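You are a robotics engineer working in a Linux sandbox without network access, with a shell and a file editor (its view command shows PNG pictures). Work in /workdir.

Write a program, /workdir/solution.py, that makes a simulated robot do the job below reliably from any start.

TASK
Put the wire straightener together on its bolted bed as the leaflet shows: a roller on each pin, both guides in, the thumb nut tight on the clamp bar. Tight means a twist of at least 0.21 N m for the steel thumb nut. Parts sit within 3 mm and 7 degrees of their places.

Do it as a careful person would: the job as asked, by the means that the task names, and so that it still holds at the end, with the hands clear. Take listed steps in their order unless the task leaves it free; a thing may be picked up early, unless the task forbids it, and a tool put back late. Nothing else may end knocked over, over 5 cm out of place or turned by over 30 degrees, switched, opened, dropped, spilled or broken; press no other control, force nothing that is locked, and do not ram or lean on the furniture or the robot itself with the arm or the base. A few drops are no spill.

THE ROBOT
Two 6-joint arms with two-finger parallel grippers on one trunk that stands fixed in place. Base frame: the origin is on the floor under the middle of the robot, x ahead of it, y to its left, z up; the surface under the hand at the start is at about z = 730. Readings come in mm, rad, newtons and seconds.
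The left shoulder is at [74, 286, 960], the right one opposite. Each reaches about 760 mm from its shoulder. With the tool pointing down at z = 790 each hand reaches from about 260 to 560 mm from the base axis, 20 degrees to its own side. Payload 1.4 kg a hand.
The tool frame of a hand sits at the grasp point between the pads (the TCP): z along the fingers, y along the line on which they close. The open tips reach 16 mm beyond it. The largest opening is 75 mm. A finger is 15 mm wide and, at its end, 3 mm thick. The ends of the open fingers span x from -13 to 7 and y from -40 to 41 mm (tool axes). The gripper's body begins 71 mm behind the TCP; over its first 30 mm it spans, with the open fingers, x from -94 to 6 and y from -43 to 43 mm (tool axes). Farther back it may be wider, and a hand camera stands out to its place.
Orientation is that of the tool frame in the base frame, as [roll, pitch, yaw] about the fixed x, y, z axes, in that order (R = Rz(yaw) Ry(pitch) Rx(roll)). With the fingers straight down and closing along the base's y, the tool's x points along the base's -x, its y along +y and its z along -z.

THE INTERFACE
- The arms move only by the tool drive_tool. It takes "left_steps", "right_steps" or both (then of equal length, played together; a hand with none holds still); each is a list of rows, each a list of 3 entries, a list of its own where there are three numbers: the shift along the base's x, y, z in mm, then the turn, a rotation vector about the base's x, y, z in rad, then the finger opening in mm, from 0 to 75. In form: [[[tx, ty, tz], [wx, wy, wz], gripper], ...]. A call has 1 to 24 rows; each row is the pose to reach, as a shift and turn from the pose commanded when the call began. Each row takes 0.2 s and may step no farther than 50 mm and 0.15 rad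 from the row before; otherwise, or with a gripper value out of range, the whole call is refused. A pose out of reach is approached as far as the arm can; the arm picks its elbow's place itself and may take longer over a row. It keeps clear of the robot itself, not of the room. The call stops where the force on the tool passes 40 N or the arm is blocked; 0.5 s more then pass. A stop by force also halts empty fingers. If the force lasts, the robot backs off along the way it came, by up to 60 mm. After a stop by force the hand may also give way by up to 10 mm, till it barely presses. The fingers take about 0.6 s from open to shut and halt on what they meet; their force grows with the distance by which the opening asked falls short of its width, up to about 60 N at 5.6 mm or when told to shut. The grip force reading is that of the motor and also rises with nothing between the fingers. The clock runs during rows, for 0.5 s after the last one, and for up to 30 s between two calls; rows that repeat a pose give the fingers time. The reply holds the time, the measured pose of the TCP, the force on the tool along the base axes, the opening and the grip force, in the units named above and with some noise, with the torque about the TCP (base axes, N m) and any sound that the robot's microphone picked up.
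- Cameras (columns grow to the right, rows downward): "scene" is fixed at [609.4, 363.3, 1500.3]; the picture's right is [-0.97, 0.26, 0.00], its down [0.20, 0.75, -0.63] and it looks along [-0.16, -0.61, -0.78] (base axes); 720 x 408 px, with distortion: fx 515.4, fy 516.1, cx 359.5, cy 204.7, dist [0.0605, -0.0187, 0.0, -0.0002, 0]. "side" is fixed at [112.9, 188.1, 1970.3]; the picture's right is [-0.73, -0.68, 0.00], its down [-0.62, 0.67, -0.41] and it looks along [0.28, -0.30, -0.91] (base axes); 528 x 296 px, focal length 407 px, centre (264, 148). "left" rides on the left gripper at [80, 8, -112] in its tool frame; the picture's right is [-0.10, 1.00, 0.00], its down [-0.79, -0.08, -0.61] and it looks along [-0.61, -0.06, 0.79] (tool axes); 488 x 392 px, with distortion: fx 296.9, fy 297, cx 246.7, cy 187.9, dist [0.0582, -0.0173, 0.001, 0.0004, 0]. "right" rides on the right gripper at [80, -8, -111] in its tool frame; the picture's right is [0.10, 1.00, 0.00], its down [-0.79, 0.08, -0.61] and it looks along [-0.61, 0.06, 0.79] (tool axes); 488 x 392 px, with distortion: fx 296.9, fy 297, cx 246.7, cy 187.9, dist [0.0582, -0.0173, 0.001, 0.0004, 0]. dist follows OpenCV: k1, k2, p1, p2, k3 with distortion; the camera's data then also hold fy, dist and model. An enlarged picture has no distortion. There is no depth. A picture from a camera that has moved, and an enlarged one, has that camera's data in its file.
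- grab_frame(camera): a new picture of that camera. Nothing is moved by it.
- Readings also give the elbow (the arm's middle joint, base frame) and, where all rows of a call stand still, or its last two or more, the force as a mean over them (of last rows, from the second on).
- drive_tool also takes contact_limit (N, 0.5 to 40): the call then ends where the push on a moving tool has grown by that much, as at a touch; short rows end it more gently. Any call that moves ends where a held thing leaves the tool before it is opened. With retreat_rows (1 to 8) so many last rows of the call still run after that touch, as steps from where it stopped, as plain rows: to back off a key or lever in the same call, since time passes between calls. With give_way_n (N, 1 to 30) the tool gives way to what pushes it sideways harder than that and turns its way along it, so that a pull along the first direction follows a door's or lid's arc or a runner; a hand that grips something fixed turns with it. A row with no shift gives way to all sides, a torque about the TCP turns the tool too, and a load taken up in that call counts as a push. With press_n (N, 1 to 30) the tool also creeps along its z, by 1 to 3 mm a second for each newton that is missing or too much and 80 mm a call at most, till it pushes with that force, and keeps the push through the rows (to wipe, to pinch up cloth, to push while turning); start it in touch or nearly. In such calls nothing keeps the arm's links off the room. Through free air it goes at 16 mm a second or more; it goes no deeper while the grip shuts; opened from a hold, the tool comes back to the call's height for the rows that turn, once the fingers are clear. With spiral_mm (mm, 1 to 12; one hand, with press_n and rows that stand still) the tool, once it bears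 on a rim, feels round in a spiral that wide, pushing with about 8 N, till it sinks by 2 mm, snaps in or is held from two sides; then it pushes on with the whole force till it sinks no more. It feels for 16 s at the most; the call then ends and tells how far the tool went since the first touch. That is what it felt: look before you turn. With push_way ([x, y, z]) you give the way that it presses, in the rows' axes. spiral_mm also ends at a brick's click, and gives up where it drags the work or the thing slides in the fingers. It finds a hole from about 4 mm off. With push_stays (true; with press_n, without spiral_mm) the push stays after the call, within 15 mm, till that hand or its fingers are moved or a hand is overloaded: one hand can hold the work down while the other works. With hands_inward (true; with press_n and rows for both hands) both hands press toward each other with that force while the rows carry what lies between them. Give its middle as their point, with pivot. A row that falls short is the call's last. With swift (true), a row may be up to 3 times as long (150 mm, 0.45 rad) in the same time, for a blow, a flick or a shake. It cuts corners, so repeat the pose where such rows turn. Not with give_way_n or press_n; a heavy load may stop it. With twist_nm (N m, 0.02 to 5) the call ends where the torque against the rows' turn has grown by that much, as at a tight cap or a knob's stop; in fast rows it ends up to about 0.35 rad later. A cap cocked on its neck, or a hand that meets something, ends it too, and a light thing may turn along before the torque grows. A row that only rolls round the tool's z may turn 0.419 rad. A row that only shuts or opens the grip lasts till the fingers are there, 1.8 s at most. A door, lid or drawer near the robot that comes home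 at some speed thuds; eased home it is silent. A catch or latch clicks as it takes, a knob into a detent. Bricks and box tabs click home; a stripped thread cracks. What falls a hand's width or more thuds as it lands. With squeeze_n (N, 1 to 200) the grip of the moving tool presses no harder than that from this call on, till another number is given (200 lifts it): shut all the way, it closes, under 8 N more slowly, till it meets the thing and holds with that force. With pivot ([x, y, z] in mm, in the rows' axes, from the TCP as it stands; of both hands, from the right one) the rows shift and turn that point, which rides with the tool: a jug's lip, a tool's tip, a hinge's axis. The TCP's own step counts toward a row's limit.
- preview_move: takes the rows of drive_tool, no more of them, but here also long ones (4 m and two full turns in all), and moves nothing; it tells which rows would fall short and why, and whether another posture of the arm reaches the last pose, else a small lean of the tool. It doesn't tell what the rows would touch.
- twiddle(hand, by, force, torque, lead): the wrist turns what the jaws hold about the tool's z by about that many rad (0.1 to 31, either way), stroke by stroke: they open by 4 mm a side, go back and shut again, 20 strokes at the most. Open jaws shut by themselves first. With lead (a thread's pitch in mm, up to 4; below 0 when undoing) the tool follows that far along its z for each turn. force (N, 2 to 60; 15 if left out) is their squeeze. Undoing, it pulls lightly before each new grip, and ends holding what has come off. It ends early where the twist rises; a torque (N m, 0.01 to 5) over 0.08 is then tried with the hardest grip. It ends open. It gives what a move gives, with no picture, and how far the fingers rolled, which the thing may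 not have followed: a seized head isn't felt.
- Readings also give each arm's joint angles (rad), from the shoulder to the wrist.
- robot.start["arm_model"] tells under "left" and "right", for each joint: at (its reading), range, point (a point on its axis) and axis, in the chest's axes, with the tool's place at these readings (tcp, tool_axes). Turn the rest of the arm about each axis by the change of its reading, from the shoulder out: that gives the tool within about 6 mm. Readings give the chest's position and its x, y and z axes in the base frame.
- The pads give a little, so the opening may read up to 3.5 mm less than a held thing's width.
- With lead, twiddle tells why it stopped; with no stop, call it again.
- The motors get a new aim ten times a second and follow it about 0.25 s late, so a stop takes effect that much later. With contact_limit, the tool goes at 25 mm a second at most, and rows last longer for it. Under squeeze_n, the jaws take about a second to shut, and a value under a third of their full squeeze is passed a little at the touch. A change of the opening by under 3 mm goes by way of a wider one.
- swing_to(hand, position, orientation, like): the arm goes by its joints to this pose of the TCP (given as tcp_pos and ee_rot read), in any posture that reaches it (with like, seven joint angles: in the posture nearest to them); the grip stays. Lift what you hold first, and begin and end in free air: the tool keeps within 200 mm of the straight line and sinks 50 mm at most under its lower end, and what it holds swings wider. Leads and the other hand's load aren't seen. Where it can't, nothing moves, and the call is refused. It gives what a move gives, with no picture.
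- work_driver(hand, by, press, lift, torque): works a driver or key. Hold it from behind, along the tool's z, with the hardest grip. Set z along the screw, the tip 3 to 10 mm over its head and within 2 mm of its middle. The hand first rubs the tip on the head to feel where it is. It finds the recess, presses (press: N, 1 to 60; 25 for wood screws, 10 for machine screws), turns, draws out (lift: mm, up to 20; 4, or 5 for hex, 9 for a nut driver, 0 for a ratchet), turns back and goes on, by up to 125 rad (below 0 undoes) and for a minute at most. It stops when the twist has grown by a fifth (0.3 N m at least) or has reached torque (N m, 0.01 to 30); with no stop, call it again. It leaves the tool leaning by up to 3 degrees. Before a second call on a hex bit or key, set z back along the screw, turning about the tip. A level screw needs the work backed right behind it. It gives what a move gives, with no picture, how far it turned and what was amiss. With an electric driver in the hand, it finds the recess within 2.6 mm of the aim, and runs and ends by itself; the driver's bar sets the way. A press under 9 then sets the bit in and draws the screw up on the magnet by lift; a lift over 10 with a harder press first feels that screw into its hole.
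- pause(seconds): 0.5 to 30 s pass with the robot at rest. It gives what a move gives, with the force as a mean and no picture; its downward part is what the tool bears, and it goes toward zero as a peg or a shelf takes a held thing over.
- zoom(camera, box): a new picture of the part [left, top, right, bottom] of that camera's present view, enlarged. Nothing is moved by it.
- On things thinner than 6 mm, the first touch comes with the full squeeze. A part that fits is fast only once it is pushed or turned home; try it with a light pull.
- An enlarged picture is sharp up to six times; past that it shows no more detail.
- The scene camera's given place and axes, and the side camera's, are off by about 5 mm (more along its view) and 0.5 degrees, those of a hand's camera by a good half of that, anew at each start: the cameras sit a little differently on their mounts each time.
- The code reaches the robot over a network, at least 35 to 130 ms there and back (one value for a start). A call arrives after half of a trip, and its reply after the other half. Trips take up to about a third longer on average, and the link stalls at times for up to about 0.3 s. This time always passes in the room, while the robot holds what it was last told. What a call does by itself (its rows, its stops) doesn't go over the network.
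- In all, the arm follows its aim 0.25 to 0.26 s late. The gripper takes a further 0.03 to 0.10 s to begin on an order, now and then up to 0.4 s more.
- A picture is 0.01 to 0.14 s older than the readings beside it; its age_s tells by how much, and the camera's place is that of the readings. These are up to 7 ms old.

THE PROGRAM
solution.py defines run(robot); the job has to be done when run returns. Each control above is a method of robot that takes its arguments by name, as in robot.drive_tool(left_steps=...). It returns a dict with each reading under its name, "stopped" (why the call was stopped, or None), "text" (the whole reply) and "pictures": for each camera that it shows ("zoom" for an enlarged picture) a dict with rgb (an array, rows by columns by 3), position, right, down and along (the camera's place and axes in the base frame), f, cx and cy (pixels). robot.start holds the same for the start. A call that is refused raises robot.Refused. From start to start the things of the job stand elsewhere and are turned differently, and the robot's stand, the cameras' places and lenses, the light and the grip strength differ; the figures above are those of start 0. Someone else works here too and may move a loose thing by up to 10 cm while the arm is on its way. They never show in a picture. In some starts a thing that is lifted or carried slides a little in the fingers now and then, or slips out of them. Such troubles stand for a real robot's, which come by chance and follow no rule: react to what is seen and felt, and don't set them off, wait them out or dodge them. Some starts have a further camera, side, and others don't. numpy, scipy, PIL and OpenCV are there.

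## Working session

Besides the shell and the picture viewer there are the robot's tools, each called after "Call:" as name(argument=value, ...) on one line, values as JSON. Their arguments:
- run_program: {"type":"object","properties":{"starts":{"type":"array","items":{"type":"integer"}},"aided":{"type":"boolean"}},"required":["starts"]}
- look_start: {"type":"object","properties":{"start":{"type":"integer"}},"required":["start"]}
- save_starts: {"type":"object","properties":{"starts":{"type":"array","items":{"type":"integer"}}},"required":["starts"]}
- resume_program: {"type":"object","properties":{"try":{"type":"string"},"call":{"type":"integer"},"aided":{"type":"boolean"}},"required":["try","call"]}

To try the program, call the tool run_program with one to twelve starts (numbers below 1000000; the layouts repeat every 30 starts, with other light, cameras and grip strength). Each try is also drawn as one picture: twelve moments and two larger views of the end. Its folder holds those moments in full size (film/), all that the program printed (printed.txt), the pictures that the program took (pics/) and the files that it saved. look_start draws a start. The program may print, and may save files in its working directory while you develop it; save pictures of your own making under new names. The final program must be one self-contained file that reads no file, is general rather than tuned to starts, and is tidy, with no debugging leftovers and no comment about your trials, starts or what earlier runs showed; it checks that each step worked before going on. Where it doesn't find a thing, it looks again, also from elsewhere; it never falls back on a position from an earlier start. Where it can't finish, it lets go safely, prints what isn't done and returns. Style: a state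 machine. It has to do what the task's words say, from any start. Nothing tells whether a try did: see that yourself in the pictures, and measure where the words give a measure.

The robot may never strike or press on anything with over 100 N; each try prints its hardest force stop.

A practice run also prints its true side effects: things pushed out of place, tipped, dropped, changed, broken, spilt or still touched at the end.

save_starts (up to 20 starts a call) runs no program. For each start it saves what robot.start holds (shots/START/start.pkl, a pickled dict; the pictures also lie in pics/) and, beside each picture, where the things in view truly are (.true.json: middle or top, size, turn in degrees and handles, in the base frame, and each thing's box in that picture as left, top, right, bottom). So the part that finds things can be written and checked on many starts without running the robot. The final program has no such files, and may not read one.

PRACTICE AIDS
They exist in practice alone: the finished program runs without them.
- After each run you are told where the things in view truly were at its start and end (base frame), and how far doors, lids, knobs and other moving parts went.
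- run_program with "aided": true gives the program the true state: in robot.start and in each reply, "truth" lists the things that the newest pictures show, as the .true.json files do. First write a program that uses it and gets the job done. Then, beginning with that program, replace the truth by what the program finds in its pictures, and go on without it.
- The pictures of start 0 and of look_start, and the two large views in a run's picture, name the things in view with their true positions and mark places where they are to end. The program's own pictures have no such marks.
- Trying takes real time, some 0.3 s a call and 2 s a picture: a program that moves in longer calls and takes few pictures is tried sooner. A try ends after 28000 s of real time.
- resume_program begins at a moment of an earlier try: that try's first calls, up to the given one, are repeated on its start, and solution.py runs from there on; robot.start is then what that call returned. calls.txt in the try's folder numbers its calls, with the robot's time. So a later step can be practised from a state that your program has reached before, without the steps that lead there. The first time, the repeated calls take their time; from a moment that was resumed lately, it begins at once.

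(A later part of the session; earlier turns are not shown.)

```bash
cd /workdir; cat src/p6*.py
```

```text
# ---------------------------------------------------------------------------- planning

CARRY_HEIGHT = 70                       # nothing on the table or the bed stands taller
PINCH = np.array([2, 0, 10.5])          # where the pads take a thing, in the tool frame
FINGERTIP = np.array([(FINGER_FRONT, 0, 16), (-4.4, 0, 16), (-27.6, 0, -12.45)])
FINGER_SKIN = np.minimum(np.vstack([solid.skin(step) for solid, step in zip(FINGER, (5, 9, 14, 22))]),
                         (99, 99, FINGERTIP[0, 2]))
BODY_SKIN = np.vstack([solid.skin(22) for solid in HAND_BODY]
                      + [solid.skin(11) for solid in CAMERA_BODY])
PICK_ROOM, RELEASE_ROOM = 8, 6          # how much wider than a thing the fingers open round it
TILTS = np.arange(-45, 56, 5) * DEG
ARMS_APART = 200


def hand_points(opening):
    finger = FINGER_SKIN + (0, opening / 2, 0)
    return np.vstack([finger, finger * (1, -1, 1), BODY_SKIN])


def facing(azimuth, tilt):
    """The hand with its fingers leaning by tilt toward an azimuth, closing level."""
    return about(Z, azimuth) @ about(Y, -np.asarray(tilt)) @ FLIP


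@dataclass
class Room:
    """What stands round the table."""
    near_edge: float
    right_edge: float
    base: np.ndarray

    def __post_init__(self):
        self.wall_y = self.right_edge - 8
        wall = cuboid((-900, 900), (self.wall_y - 300, self.wall_y), (-100, 900))
        self.stand = cuboid((-300, 165), (-600, 600), (0, 870)).moved(self.base)
        self.solids = [wall, self.stand]

    def on_table(self, points, rim=0):
        return (points[..., 0] > self.near_edge + rim) & (points[..., 1] > self.right_edge + rim)


def crowding(tools, opening, solids):
    """A cost for how near the hand comes to solids at each pose; infinite where it meets one."""
    points = hand_points(opening)
    margins = 0.3 + 0.045 * np.maximum(0, norm(points[:, ::2] - PINCH[::2], axis=1) - 12)
    placed = np.einsum("nij,pj->npi", tools[:, :3, :3], points) + tools[:, None, :3, 3]
    over_table = (placed[..., 2] - margins).min(1, where=points[:, 2] < -20, initial=99)
    cost = np.where((over_table < 0) | (placed[..., 2].min(1) < 0), np.inf, np.exp(-over_table / 3))
    for solid in solids:
        low, high = solid.corners.min(0) - 16, solid.corners.max(0) + 16
        if not len(tools) or (tools[:, :3, 3].min(0) - high).max() > 220 \
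                or (low - tools[:, :3, 3].max(0)).max() > 220:
            continue
        poses, close = np.nonzero(placed[..., 2] < high[2])
        near = placed[poses, close]
        inside = ((near > low) & (near < high)).all(1)
        clear = np.full(len(tools), 99.0)
        np.minimum.at(clear, poses[inside], solid.distance(near[inside]) - margins[close[inside]])
        cost += np.where(clear < 0, np.inf, 1.5 * np.exp(-np.maximum(clear, 0) / 3))
    return cost


def elbow_room(arm, tools):
    """How far, seen from above, an arm keeps from the other at each pose."""
    wrist, shoulder = (tools @ (-FLANGE[0], 0, -FLANGE[1], 1))[..., :2], arm.shoulder[:2, 3]
    start, way = arm.neighbour[0, :2], np.diff(arm.neighbour[:, :2], axis=0)[0]
    points = np.array([shoulder + share * (wrist - shoulder) for share in (0.7, 0.85, 1)]) - start
    return norm(points - np.clip(points @ way / (way @ way), 0, 1)[..., None] * way, axis=-1).min(0)


def strain(arm, tools):
    """A cost for how awkward each pose is for an arm; infinite where it is out of reach."""
    links, span = arm.links_for(tools)
    room = np.minimum(links - JOINT_RANGES[:, 0], JOINT_RANGES[:, 1] - links).min(-1)
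    tilt = np.arctan2(-tools[..., 2, 0], -tools[..., 2, 2])
    spare = LONGEST_SPAN - 3 - span
    apart = elbow_room(arm, tools) - ARMS_APART
    cost = ((np.maximum(0, span - 480) / 22) ** 2 + 6 * np.exp(-np.maximum(spare, 0) / 3)
            + 2 * np.exp(-np.maximum(room, 0) / (5 * DEG)) + ((tilt - 12 * DEG) / (28 * DEG)) ** 2
            + 0.3 * links[..., 5] ** 2 + links[..., 4] ** 2 + 4 * np.exp(-np.maximum(apart, 0) / 15))
    for tool in arm.shunned:
        cost += 3 * np.exp(-(((tools - tool)[..., :3, :] / (0.3, 0.3, 0.3, 60)) ** 2).sum((-2, -1)))
    unable = (spare < 0) | (room < 2.5 * DEG) | (apart < 0) | (tools[..., 2, 2] > -0.45)
    return np.where(unable, np.inf, cost)


def effort(arm, tools, opening, solids, lift=0):
    """The cost of working at each pose, from which the hand has to rise by lift."""
    cost = np.maximum(strain(arm, tools), strain(arm, shift(0, 0, lift) @ tools))
    able = np.isfinite(cost)
    if able.any():
        _, first, same = np.unique(tools[able].round(3) + 0.0, axis=0, return_index=True,
                                   return_inverse=True)
        cost[able] += crowding(tools[able][first], opening, solids)[same.ravel()]
    return cost


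def grips(thing, rough=False):
    """The ways to take a thing as it lies: a width, tool poses, and a cost for each pose.
    Rough ways meet a standing guide askew, which does for taking it to a better place."""
    kind, pose, corners = thing.kind, thing.pose, thing.corners
    if kind.turns == 0 and abs(pose[2, 2]) > 0.9:
        ways = [(np.arange(0, 360, 10) * DEG, 0)]
    else:
        skews = (0, -15, 15, -30, 30, 45) if rough and kind is GUIDE and upright(pose) else (0,)
        ways = [(np.arctan2(axis[1], axis[0]) + (skew + np.array([-90, 90])) * DEG, abs(skew) / 6)
                for width, axis in zip(kind.size, pose[:3, :3].T) if width < 60 and abs(axis[2]) < 0.4
                for skew in skews]
    for azimuths, cost in ways:
        length, width, _ = np.ptp(corners @ about(Z, azimuths[0])[:3, :3], axis=0)
        offsets = [0, -8, 8, -16, 16] if length > 60 else [0, -6, 6, -12, 12] if length > 34 else [0]
        azimuth, tilt, offset = np.array(list(itertools.product(azimuths, TILTS, offsets))).T
        tools = facing(azimuth, tilt)
        ahead = about(Z, azimuth)[:, :2, 0] * offset[:, None]
        tools[:, :2, 3] = thing.at[:2] + ahead - tools[:, :2, :3] @ PINCH
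        low, high = corners[:, 2].min(), corners[:, 2].max()
        bite = kind.bite if abs(pose[2, 2]) > 0.9 else (high - low) / 2 + 4
        tools[:, 2, 3] = max(high - bite, 1.5) - (tools[:, 2, :3] @ FINGERTIP.T).min(1)
        yield width, tools, cost + (offset / 10) ** 2


def equivalents(kind, pose):
    """All poses in which a thing looks and works the same as in this one."""
    turns = pose @ about(Z, np.arange(0, 360, 360 / (kind.turns or 36)) * DEG)
    return np.vstack([turns, turns @ about(X, np.pi)]) if kind in (PIN, ROLLER) else turns


@dataclass
class Plan:
    """An arm, how it holds a thing, and the pose to bring the thing to."""
    cost: float = np.inf
    arm: object = None
    width: float = 0
    grip: np.ndarray = None     # the tool's pose in the thing's frame
    goal: np.ndarray = None
    thing: Thing = None
    seat: object = None

    def __post_init__(self):
        self.start = self.thing and self.thing.pose


@dataclass
class Choice:
    """Grips of one width that an arm has on a thing: tool poses in its frame, and their costs."""
    arm: object
    width: float
    grips: np.ndarray
    costs: np.ndarray


def pick_choices(arms, thing, solids, rough=False):
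    """The grips that the arms can make on a thing where it lies."""
    choices = []
    for arm, (width, tools, costs) in itertools.product(arms, list(grips(thing, rough))):
        costs = costs + effort(arm, tools, width + PICK_ROOM, solids, 18 if thing.kind is PIN else 0)
        able = np.isfinite(costs)
        if able.any():
            choices.append(Choice(arm, width, inv(thing.pose) @ tools[able], costs[able]))
    return choices


def placing_costs(choice, seat, solids):
    """The poses that a part may take in a seat, and the cost of each with each grip."""
    goals = equivalents(seat.kind, seat.at_depth(seat.depth))
    tools = (goals[:, None] @ choice.grips).reshape(-1, 4, 4)
    costs = effort(choice.arm, tools, choice.width + RELEASE_ROOM, solids, seat.depth + 4)
    return goals, choice.costs + costs.reshape(len(goals), -1)


def best_plan(choices, thing, seat, solids):
    """The cheapest of these grips for also putting the thing in a seat."""
    best = Plan()
    for choice in choices:
        goals, costs = placing_costs(choice, seat, solids)
        goal, grip = np.unravel_index(costs.argmin(), costs.shape)
        if costs.min() < best.cost:
            best = Plan(costs.min(), choice.arm, choice.width, choice.grips[grip], goals[goal],
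                        thing, seat)
    return best


def least_strain(choices, rest, poses):
    """For each pose of a part on the table, about the least cost of working on it there."""
    least = np.full(len(poses), np.inf)
    for choice in choices:
        costs = np.where((rest @ choice.grips)[:, 2, 2] < -0.45, choice.costs, np.inf)
        able = np.isfinite(costs)
        if able.any():
            costs[able] += crowding(rest @ choice.grips[able], choice.width + PICK_ROOM, [])
        for i in np.argsort(costs)[:min(10, np.isfinite(costs).sum())]:
            least = np.minimum(least, costs[i] + strain(choice.arm, poses @ choice.grips[i]))
    return least


def stopover_plan(choices, arms, thing, seat, solids, room):
    """The best way to set a part down, with one of these grips, on a free place of the table
    from which it can go on to its seat."""
    kind = thing.kind
    spots = grid((-230, 100), (-300, 271), 30).reshape(-1, 3)
    free = np.min([solid.distance(spots + 4 * Z) for solid in solids], 0) - norm(kind.size) / 2
    able = (free > 10) & room.on_table(spots, 70)
    places = np.array([shift(spot) @ about(Z, np.arange(0, 360, 15) * DEG) for spot in spots[able]])
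    alike = equivalents(kind, np.eye(4))[::1 if kind.turns else 36]
    inward = [Choice(c.arm, c.width, (alike[:, None] @ c.grips).reshape(-1, 4, 4),
                     np.tile(c.costs, len(alike))) for c in choices]
    stops = []
    for rest in kind.rests:
        onward = [Choice(arm, width, inv(rest) @ tools, costs)
                  for arm in arms for width, tools, costs in grips(Thing(kind, rest))]
        for choice in onward:
            choice.costs = placing_costs(choice, seat, solids)[1].min(0)
        poses = (places @ rest).reshape(-1, 4, 4)
        costs = least_strain(inward, rest, poses) + np.minimum(least_strain(onward, rest, poses), 40)
        costs = costs.reshape(len(places), -1) + 3 * np.exp(-free[able, None] / 20)
        stops += [(row.min(), place[row.argmin()] @ rest) for row, place in zip(costs, places)]
    best = Plan()
    for cost, pose in sorted(stops, key=lambda stop: stop[0])[:8]:
        plan = best_plan(choices, thing, Seat(kind, pose, 0, 0), solids)
        onward = best_plan(pick_choices(arms, Thing(kind, pose), solids), thing, seat, solids)
        plan.cost += min(onward.cost, 40)
        best = min(best, plan, key=lambda plan: plan.cost)
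    return best


@dataclass(eq=False)
class Seat:
    """A part's place on the bed, or a stopover on the table."""
    kind: Kind
    pose: np.ndarray
    rim: float                  # the height at which the part's underside first meets it
    depth: float                # how far the hand takes the part in before it lets go
    host: object = None         # the seat of the part that this one goes into or onto
    thing: Thing = None         # the part that was put here
    checked: bool = False       # whether it has been seen to sit right

    @property
    def mouth(self):
        """The middle of the rim, wherever the host truly sits."""
        mouth = np.r_[self.pose[:2, 3], self.rim]
        if self.host:
            mouth[:2] = apply(self.host.thing.pose @ inv(self.host.pose), mouth)[:2]
        return mouth

    @property
    def place(self):
        """The pose in which the part is to end."""
        return pose_of(self.pose[:3, :3], np.r_[self.mouth[:2], self.pose[2, 3]])

    def at_depth(self, depth):
        """The pose of a part that has gone in so far."""
        half = abs(self.pose[2, :3]) @ self.kind.size / 2
        return pose_of(self.pose[:3, :3], self.mouth + (half - depth) * Z)


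def leaflet_seats():
    """The places of all parts, in the leaflet's order; far ones come before near ones."""
    block = Seat(BLOCK, shift(2.85, 0, 18) @ about(Z, -90 * DEG), RAIL_TOP, 8)
    pins = [Seat(PIN, block.pose @ shift(hole, 13), RAIL_TOP, 14, block) for hole in BLOCK_HOLES]
    pins += [Seat(PIN, shift(hole, 31), RAIL_TOP, 14) for hole in RAIL_HOLES]
    return [block,
            Seat(BAR, shift(STUD, 32) @ about(Z, 90 * DEG), STUD_TOP, 24),
            Seat(NUT, shift(STUD, 45.5), STUD_TOP, 2),
            *pins,
            *[Seat(ROLLER, shift(pin.pose[:2, 3], 33), PIN_TOP, 12, pin) for pin in pins],
            *[Seat(GUIDE, shift(place, 28) @ about(Z, 90 * DEG), RAIL_TOP, 14) for place in SOCKETS]]


class Search:
    """Where to aim next at a seat's mouth, given where the tries that missed it came down."""
    OFFSETS = grid((-3.5, 3.6), (-3.5, 3.6), 0.25)[..., :2].reshape(-1, 2)

    def __init__(self, play):
        self.play = play                # how far off a part may come down and still go in
        self.odds = (1 + (self.OFFSETS ** 2).sum(1) / 2.5) ** -3
        self.drift = np.zeros(2)        # how far from its aim the hand tends to come down
        self.misses = 0

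    def chances(self, landings, blur):
        apart = norm((landings[:, None] - self.OFFSETS) / self.play, axis=-1)
        return 1 / (1 + np.exp((apart - 1) / blur))

    @property
    def aim(self):
        return self.OFFSETS[(self.chances(self.OFFSETS, 0.4) @ self.odds).argmax()] - self.drift

    def missed(self, landing):
        self.drift = self.drift + np.clip(0.5 * (landing - self.aim - self.drift), -1, 1)
        self.odds = self.odds * (1 - 0.92 * self.chances(landing[None], 0.2)[0])
        self.misses += 1
```

```bash
cd /workdir; sed -n 1,400p src/p7*.py
```

```text
# ---------------------------------------------------------------------------- the job

CALIBRATION_VIEWS = [(0, 30, 0, 200), (35, 25, 0, 150), (-35, 25, 0, 150), (0, 12, 18, 130),
                     (0, 48, -15, 150)]     # azimuth, tilt, side tilt (degrees) and distance
SEARCH_SPOTS = [(x, y, 0) for x in (-190, 30) for y in (-320, -110, 90, 280)]
MOST_SETBACKS = 8                           # for one part
MOST_MISSES = 12                            # of a seat's mouth, with one grip
THREAD_PITCH, NUT_OPENING = 1.25, 41
NUT_TWIST, NUT_HELD_TWIST = 0.45, 0.26      # N m beyond the running nut's: at one step, at two


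class State(enum.Enum):
    LOCATE = enum.auto()
    CALIBRATE = enum.auto()
    SURVEY = enum.auto()
    SEARCH = enum.auto()
    CHOOSE = enum.auto()
    FIND_TOP = enum.auto()
    APPROACH = enum.auto()
    GRASP = enum.auto()
    CARRY = enum.auto()
    SET_DOWN = enum.auto()
    INSERT = enum.auto()
    LOWER = enum.auto()
    LOWER_BLOCK = enum.auto()
    LOWER_BAR = enum.auto()
    THREAD = enum.auto()
    RELEASE = enum.auto()
    CHECK = enum.auto()
    SHOVE = enum.auto()
    TIGHTEN = enum.auto()
    INSPECT = enum.auto()
    RECOVER = enum.auto()
    FINISH = enum.auto()
    DONE = enum.auto()


class Job:
    """The state machine. Each state is a method of the same name that gives the next state, or
    raises a Setback, which leads to RECOVER."""

    def __init__(self, robot):
        self.robot = robot
        self.arms = [Arm(robot, side) for side in SHOULDERS]
        self.room = None
        self.scene = None
        self.seats = leaflet_seats()
        self.loose = []                 # the things that stand on the table or in the rack
        self.fallen = set()             # the kinds of which one may have fallen over
        self.plan = Plan()
        self.hold = np.eye(4)           # the held thing's pose in the tool frame
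        self.probe = None
        self.tight = False
        self.setbacks = collections.Counter()

    def work(self):
        state = State.LOCATE
        while state is not State.DONE:
            state = self.step(state)

    def step(self, state):
        try:
            return getattr(self, state.name.lower())()
        except (Setback, self.robot.Refused) as setback:
            print(f"Setback in {state.name}: {setback}")
            self.note_setback()
            return State.DONE if state is State.FINISH else State.RECOVER

    def note_setback(self, weight=1):
        """Counts a setback against the present step, and steers later plans off the failed one."""
        self.setbacks[self.next_seat] += weight
        if self.plan.grip is not None:
            self.plan.arm.shunned += [pose @ self.plan.grip for pose in (self.plan.start, self.plan.goal)]

    # ---- what is where

    @property
    def next_seat(self):
        return next((seat for seat in self.seats
                     if not seat.checked or seat.kind is NUT and not self.tight), None)

    @property
    def things(self):
        return self.loose + [seat.thing for seat in self.seats if seat.thing]

    def solids(self, without=None):
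        return [solid for thing in self.things if thing is not without for solid in thing.solids()]

    def obstacles(self, without=None):
        return BED.solids + self.room.solids + self.solids(without)

    def scene_view(self, box=None):
        if box is None:
            view = View(self.robot.grab_frame(camera="scene")["pictures"]["scene"])
        else:
            view = View(self.robot.zoom(camera="scene", box=box)["pictures"]["zoom"])
        view.pose = self.scene.pose @ inv(self.scene.read_pose) @ view.read_pose
        view.table = table_colour(view, self.things)
        return view

    def hand_view(self, arm, points=None):
        view = arm.picture(points)
        view.screens = [solid.moved(arm.tool) for solid in hand_solids(arm.gap)[:-2]]
        view.table = table_colour(view, self.things)
        return view

    def hand_by_bed(self, arm, wide=False):
        """Looks at the bed. Gives the view from where the hand truly is, and the bed's fit."""
        view = self.hand_view(arm)
        held = self.plan.thing.kind.shape.placed(arm.tool @ self.hold) if len(arm.load) else []
        view.screens += held
        screened, believed = view.behind(self.solids()), view.pose
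        found = Fit(np.eye(4)) if wide else find_camera(screened, spread(3, 3, 1, 1))
        if found.support < 0.55:
            screened.pose = believed
            found = find_camera(screened, spread(15, 15, 4, 4), wide=True)
        view.pose = screened.pose
        view.screens = [solid.moved(view.pose @ inv(believed)) for solid in view.screens]
        return view, found

    def sight_bed(self, arm, wide=False):
        """Corrects the arm's place by the bed, if that shows. Gives the view."""
        view, found = self.hand_by_bed(arm, wide)
        if found.support > 0.5:
            arm.learn_place(view.pose @ inv(arm.mount), min(1, 0.5 / found.doubt[:3].max()))
        return view

    def sight_thing(self, arm, thing, radius):
        """Finds a thing near its known place with the hand's camera, and corrects that. Gives the view."""
        kind, first = thing.kind, radius > 6
        points = np.vstack([thing.corners + way * (radius + 6) for way in (X, -X, Y, -Y)])
        view = self.hand_view(arm, points).behind(BED.solids + self.solids(thing))
        level, lying = abs(thing.pose[2, :3]).max() > 0.999, abs(thing.pose[2, 2]) < 0.9
        turns = np.arange(0, 360, 6) if kind is GUIDE or lying else np.arange(-8, 9, 4)
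        turns = turns if first and (kind.turns or lying) else [0]
        poses = [motion(np.r_[0, 0, 0, Z * turn * DEG], thing.at) @ thing.pose for turn in turns]
        seen = locate(view, kind, poses, radius, spread(4, 2, 0.1 if level else 3, 8), 6)
        if seen.score < 0.35:
            raise Setback(f"the {kind.name} is not where it was")
        alike = equivalents(kind, seen.pose)
        if kind is GUIDE and lying:
            alike = np.vstack([alike, alike @ about(X, np.pi)])
        thing.pose = min(alike, key=lambda pose: norm(between(thing.pose, pose)[3:]))
        return view

    def sight_hold(self, arm):
        """Measures how the held thing sits in the fingers, in which it may have slid."""
        kind, centre = self.plan.thing.kind, self.hold[:3, 3]
        if not self.holding(arm):
            raise Setback(f"the {kind.name} slipped out")
        points = apply(arm.tool @ self.hold, kind.corners * 1.15 + 3 * np.sign(kind.corners))
        view = self.hand_view(arm, points).seen_from(arm.tool)
        coarse = view.excerpt(centre, norm(kind.size) / 2 + 12, 1.6)
        poses = [motion(np.r_[0, 0, 0, Y * turn * DEG], PINCH) @ self.hold for turn in range(-35, 36, 5)]
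        if kind is GUIDE:
            poses += list(self.hold @ about(Z, np.arange(-45, 46, 6) * DEG))
        guesses = [shift(view.pose[:3, :2] @ slide / coarse.scale(centre) * (1, 0, 1)) @ pose
                   for _, pose, slide in best_slides(coarse, coarse.edge_maps(1.2), kind.shape, poses, 16, 3)]
        widths = (*np.geomspace(max(2, view.scale(centre) * 1.4), 1.4, 4), 1, 0.7)
        doubt = np.r_[2, 0.5, 2, np.array([1, 1 if kind is PIN else 4, 3]) * DEG]
        found = likeliest([fit(view, kind.shape, guess, doubt, widths, pivot=PINCH)
                           for guess in (self.hold, *guesses)])
        if found.support > 0.42:
            self.hold = found.pose
            arm.load = apply(self.hold, kind.corners)

    def sight_host(self, view, seat):
        """Measures where the part truly sits that another is to go into or onto."""
        host = seat.host.thing
        doubt = spread(0.3, 0.1, 0.2, 1) if host.kind is PIN else spread(0.7, 0.2, 0.2, 1)
        found = fit(view.behind(BED.solids + self.solids(host)), host.kind.shape, seat.host.place, doubt)
        if found.support > 0.5 and found.shown > 0.3:
            host.pose = found.pose

    def sight_load(self, arm):
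        """The held part's true pose. The readings can't tell it, as the hand bends under load."""
        view, found = self.hand_by_bed(arm)
        bend = 0 if found.support > 0.5 else 2.5
        return shift(0, 0, bend) @ view.pose @ inv(arm.mount) @ self.hold

    def sight_depth(self, arm):
        """How deep the held part is in its seat, and how far its lower end is off the middle."""
        seat, pose = self.plan.seat, self.sight_load(arm)
        end = apply(pose, (0, 0, -seat.kind.size[2] / 2 * np.sign(pose[2, 2])))
        return seat.rim - end[2], (end - seat.mouth)[:2]

    def sight_seat(self, view, seat):
        """The fit of a part in its seat, or else somewhere above it."""
        place, kind = seat.place, seat.kind
        view = view.behind(BED.solids + self.solids(seat.thing))
        guesses = [shift(0, 0, up) @ place for up in np.arange(0, seat.at_depth(-2)[2, 3] - place[2, 3], 4)]
        if kind is BLOCK:
            guesses += [shift(0, out * side, 4.3) @ place @ about(Y, 5.4 * DEG * side)
                        for side in (-1, 1) for out in (2, 5, 8, 11, 14)]
        widths = (*np.geomspace(max(2, view.scale(place[:3, 3])), 1.4, 3), 1, 0.7)
        doubt = spread(1.2, 1.5, 2, 2) if kind is BLOCK else spread(0.7, 1.5, 0.1, 2)
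        return likeliest([fit(view, kind.shape, guess, doubt, widths) for guess in guesses])

    def overlook(self, arm, point, azimuth, tilt=25, side=0, distance=75):
        """Takes the open hand to where its camera has a clear view of a point."""
        toward = np.arctan2(*(point - arm.shoulder[:3, 3])[1::-1])
        turn = about(Z, toward) @ about(X, side * DEG) @ facing(azimuth * DEG, tilt * DEG)
        self.bring(arm, shift(point) @ turn @ shift(30, 0, -distance), 75.0, 30)

    def examine(self, arm, seat):
        """Looks whether a part is in its seat, from other sides too if it does not seem so."""
        corners, fits = apply(seat.place, seat.kind.corners), []
        for azimuth in (None, -30, 30):
            if azimuth is not None:
                self.overlook(arm, seat.mouth, azimuth)
            self.sight_bed(arm)
            view = self.hand_view(arm, np.vstack([corners, corners + 20 * Z]))
            sight = view.eye - seat.mouth
            if norm(sight[:2]) > 0.35 * sight[2]:
                fits.append(self.sight_seat(view, seat))
                if seated(seat, fits[-1]):
                    return fits[-1]
        return max(fits, key=lambda found: found.support, default=Fit(seat.place))

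    # ---- the arms

    def lay_out_rests(self):
        """Works out where each arm can wait, and the room that this takes from the other."""
        for arm, other, outward in zip(self.arms, self.arms[::-1], (1, -1)):
            turns = [arm.shoulder @ about(Z, outward * azimuth * DEG) for azimuth in range(-10, 61, 10)]
            turns = turns[:1] + [turn for turn in turns[1:] if (turn @ REST)[1, 3] > self.room.wall_y + 90]
            arm.rests = [turn @ REST for turn in turns[len(turns) > 1:]]
            other.neighbour = apply(turns[-1], [(-90, 0, 0), (260, 0, 0)])

    def shade(self, arm, tool):
        """How much of the table an arm hides from the scene camera at a pose."""
        joints = [frame[:3, 3] for frame in joint_frames(arm.links_for(tool)[0])]
        points = apply(arm.shoulder, np.linspace(joints[:-1], joints[1:], 6).reshape(-1, 3))
        points = np.vstack([points, apply(tool, BODY_SKIN[::8])])
        eye = self.scene.eye
        shadow = eye + (points - eye) * eye[2] / (eye[2] - points[:, 2:])
        beyond = (abs(shadow[:, :2] - (-50, -75)) - (250, 350)).max(1)
        return ramp(beyond, 90, -30) @ ramp(self.room.stand.distance(shadow), -20, 60)

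    def park(self, arm, rest):
        if arm.parked is not rest:
            arm.opening = 75.0
            arm.travel(rest, self.room)
            arm.parked = rest

    def bring(self, arm, goal, opening, extra=0):
        """Clears the other arm away, and takes this one over a goal."""
        other = self.arms[arm is self.arms[0]]
        self.park(other, other.rests[-1])
        arm.opening = opening
        arm.travel(goal, self.room, extra)

    def holding(self, arm):
        return arm.opening == 0 and min(self.plan.thing.kind.size) - 4 < arm.gap < self.plan.width + 2.5

    def let_go(self, arm, opening, rise):
        """Opens the fingers and takes them straight up, clear of everything."""
        arm.load = np.empty((0, 3))
        arm.set_fingers(opening)
        start = arm.tool
        arm.glide(shift(0, 0, rise) @ start, 8, 0)
        arm.glide(arm.clear(shift(0, 0, rise) @ start, self.room), 20)

    def goal_tool(self, depth, aside=(0, 0)):
        """The tool's pose that has the held part so deep in its seat."""
        position = self.plan.seat.at_depth(depth)[:3, 3] + np.r_[aside, 0]
        return pose_of(self.plan.goal[:3, :3], position) @ inv(self.hold)

    def eased_aside(self, arm):
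        """How far off the seat's middle the hand has to stay so as not to bear on its sides."""
        mouth = self.plan.seat.mouth
        return np.clip(twist_of(arm.tool @ inv(self.goal_tool(4)), mouth)[:2], -2, 2)

    def replan(self, seat):
        """Plans anew for the part in the hand: to a seat if that can be done, else to the table."""
        arm, thing, solids = self.plan.arm, self.plan.thing, self.obstacles()
        choices = [Choice(arm, arm.gap + 1, inv(self.hold)[None], np.zeros(1))]
        plan = best_plan(choices, thing, seat, solids) if seat else Plan()
        if not plan.arm:
            plan = stopover_plan(choices, self.arms, thing, self.next_seat, solids, self.room)
        if not plan.arm:
            back = Seat(thing.kind, thing.pose, thing.corners[:, 2].min(), 0)
            plan = Plan(0, arm, arm.gap + 1, inv(self.hold), thing.pose, thing, back)
        self.plan = plan
        return State.CARRY

    def hold_changed(self):
        change = between(self.hold, inv(self.plan.grip))
        return norm(change[:3]) > 5 or norm(change[3:]) > 5 * DEG

    # ---- the states: finding and choosing

    def locate(self):
        """Finds the bed with the scene camera, and with it the frame that all places are kept in."""
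        if self.setbacks:
            for arm in self.arms:
                arm.send([REST] * 3)
        scene = View(self.robot.grab_frame(camera="scene")["pictures"]["scene"])
        bed = find_bed(scene).pose
        box = scene.box_round(apply(bed, BED.solids[0].corners * 1.2))
        found = fit(View(self.robot.zoom(camera="scene", box=box)["pictures"]["zoom"]),
                    BED, bed, spread(10, 8, 0.5, 3))
        if found.support < 0.42:
            raise Setback("the bed is not in sight")
        scene.pose = inv(found.pose) @ scene.read_pose
        scene.table = table_colour(scene)
        base = inv(shift(found.pose[:2, 3], TABLE_HEIGHT) @ about(Z, yaw_of(found.pose)))
        self.scene, self.room = scene, Room(*table_edges(scene), base)
        for arm in self.arms:
            arm.find_fingers(arm.lens)
            arm.shoulder = base @ arm.shoulder
        self.lay_out_rests()
        return State.CALIBRATE

    def calibrate(self):
        """Shows each hand the bed from several sides, to learn the errors of its arm."""
        for arm in self.arms:
            self.plan = Plan(arm=arm)
            for view in CALIBRATION_VIEWS:
                self.overlook(arm, np.zeros(3), *view)
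                self.sight_bed(arm, wide=True)
            if len(arm.sightings) < 3:
                raise Setback(f"the {arm.side} hand does not see the bed")
        return State.SURVEY

    def survey(self):
        """Finds all loose things with the scene camera."""
        for arm in sorted(self.arms, key=lambda arm: arm.parked is not None):
            self.park(arm, min(arm.rests, key=lambda rest: self.shade(arm, rest)))
        self.loose = []
        self.scene = self.scene_view()
        for kind in (RACK, BLOCK, REEL):
            self.note_finds([self.scene], [kind])
        for rack in [thing for thing in self.loose if thing.kind is RACK]:
            corners = apply(rack.pose, RACK.shape.solids[0].corners * (1.5, 1.2, 1))
            view = self.scene_view(self.scene.box_round(np.vstack([corners, corners + 50 * Z])))
            rack.pose = fit(view, RACK.shape, rack.pose, spread(3, 0.7, 0.2, 3)).pose
            fits = [fit(view.behind(rack.solids()), PIN.shape, rack.pose @ shift(hole, 20),
                        spread(1.5, 0.7, 0.5, 1)) for hole in RACK_HOLES]
            self.loose += [Thing(PIN, found.pose, found.support) for found in fits if found.support > 0.45]
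        boxes = tile_boxes(self.scene, grid((-310, 230), (-450, 330), 20).reshape(-1, 3))
        tiles = [self.scene_view(box) for box in boxes]
        self.note_finds(tiles, [BLOCK, BAR, NUT, ROLLER, GUIDE])
        self.note_finds(tiles, self.fallen & {PIN})
        return State.CHOOSE

    def note_finds(self, views, kinds):
        """Adds what these views show of the kinds that are not all accounted for."""
        known = self.things
        missing = [kind for kind in kinds if sum(thing.kind is kind for thing in known) < kind.count]
        self.loose += sift([thing for view, kind in itertools.product(views, missing)
                            for thing in detect(view, kind, known, self.room, kind in self.fallen)], known)

    def search(self):
        """Looks over the table with the hands' cameras for a part that the scene camera misses."""
        kind = self.next_seat.kind
        last = self.plan.thing.at * (1, 1, 0) if self.plan.thing else np.zeros(3)
        for spot in sorted([last, *SEARCH_SPOTS], key=lambda spot: norm(spot - last)):
            arm = min(self.arms, key=lambda arm: norm(arm.shoulder[:3, 3] - spot))
            self.overlook(arm, spot, 0, 5, distance=130)
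            self.note_finds([self.hand_view(arm)], [kind])
            if any(thing.kind is kind for thing in self.loose):
                return State.CHOOSE
        raise Setback(f"no {kind.name} is to be seen")

    def choose(self):
        """Picks the next step: for a part, an arm and a grip, and if need be a stopover."""
        seat = self.next_seat
        if seat is None:
            return State.INSPECT
        if seat.thing:
            self.plan = Plan(arm=self.plan.arm, thing=seat.thing, seat=seat)
            return State.TIGHTEN if seat.checked else State.CHECK
        things = [thing for thing in self.loose if thing.kind is seat.kind]
        if not things:
            if seat.kind in self.fallen:
                return State.SEARCH
            self.fallen.add(seat.kind)
            return State.SURVEY
        if any(thing.top_unknown for thing in things):
            return State.FIND_TOP
        in_the_way = [thing for thing in things if on_bed(thing.at)]
        plans = self.plans_for(in_the_way, seat) or self.plans_for(things, seat)
        if not plans or self.setbacks[seat] > MOST_SETBACKS:
            raise Setback(f"no {seat.kind.name} can be brought to its place")
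        self.plan = min(plans, key=lambda plan: plan.cost + 0.7 * (plan.arm is not self.plan.arm))
        self.setbacks[seat] += self.plan.seat is not seat
        return State.APPROACH

    def plans_for(self, things, seat):
        """The ways to bring one of these things to a seat: straight, or else by a stopover."""
        pairs = [(thing, self.obstacles(thing)) for thing in things]
        plans = [best_plan(pick_choices([arm], thing, solids), thing, seat, solids)
                 for thing, solids in pairs for arm in self.arms]
        if not any(plan.arm for plan in plans):
            plans = [stopover_plan(pick_choices(self.arms, thing, solids, rough=True),
                                   self.arms, thing, seat, solids, self.room) for thing, solids in pairs]
        return [plan for plan in plans if plan.arm]
```

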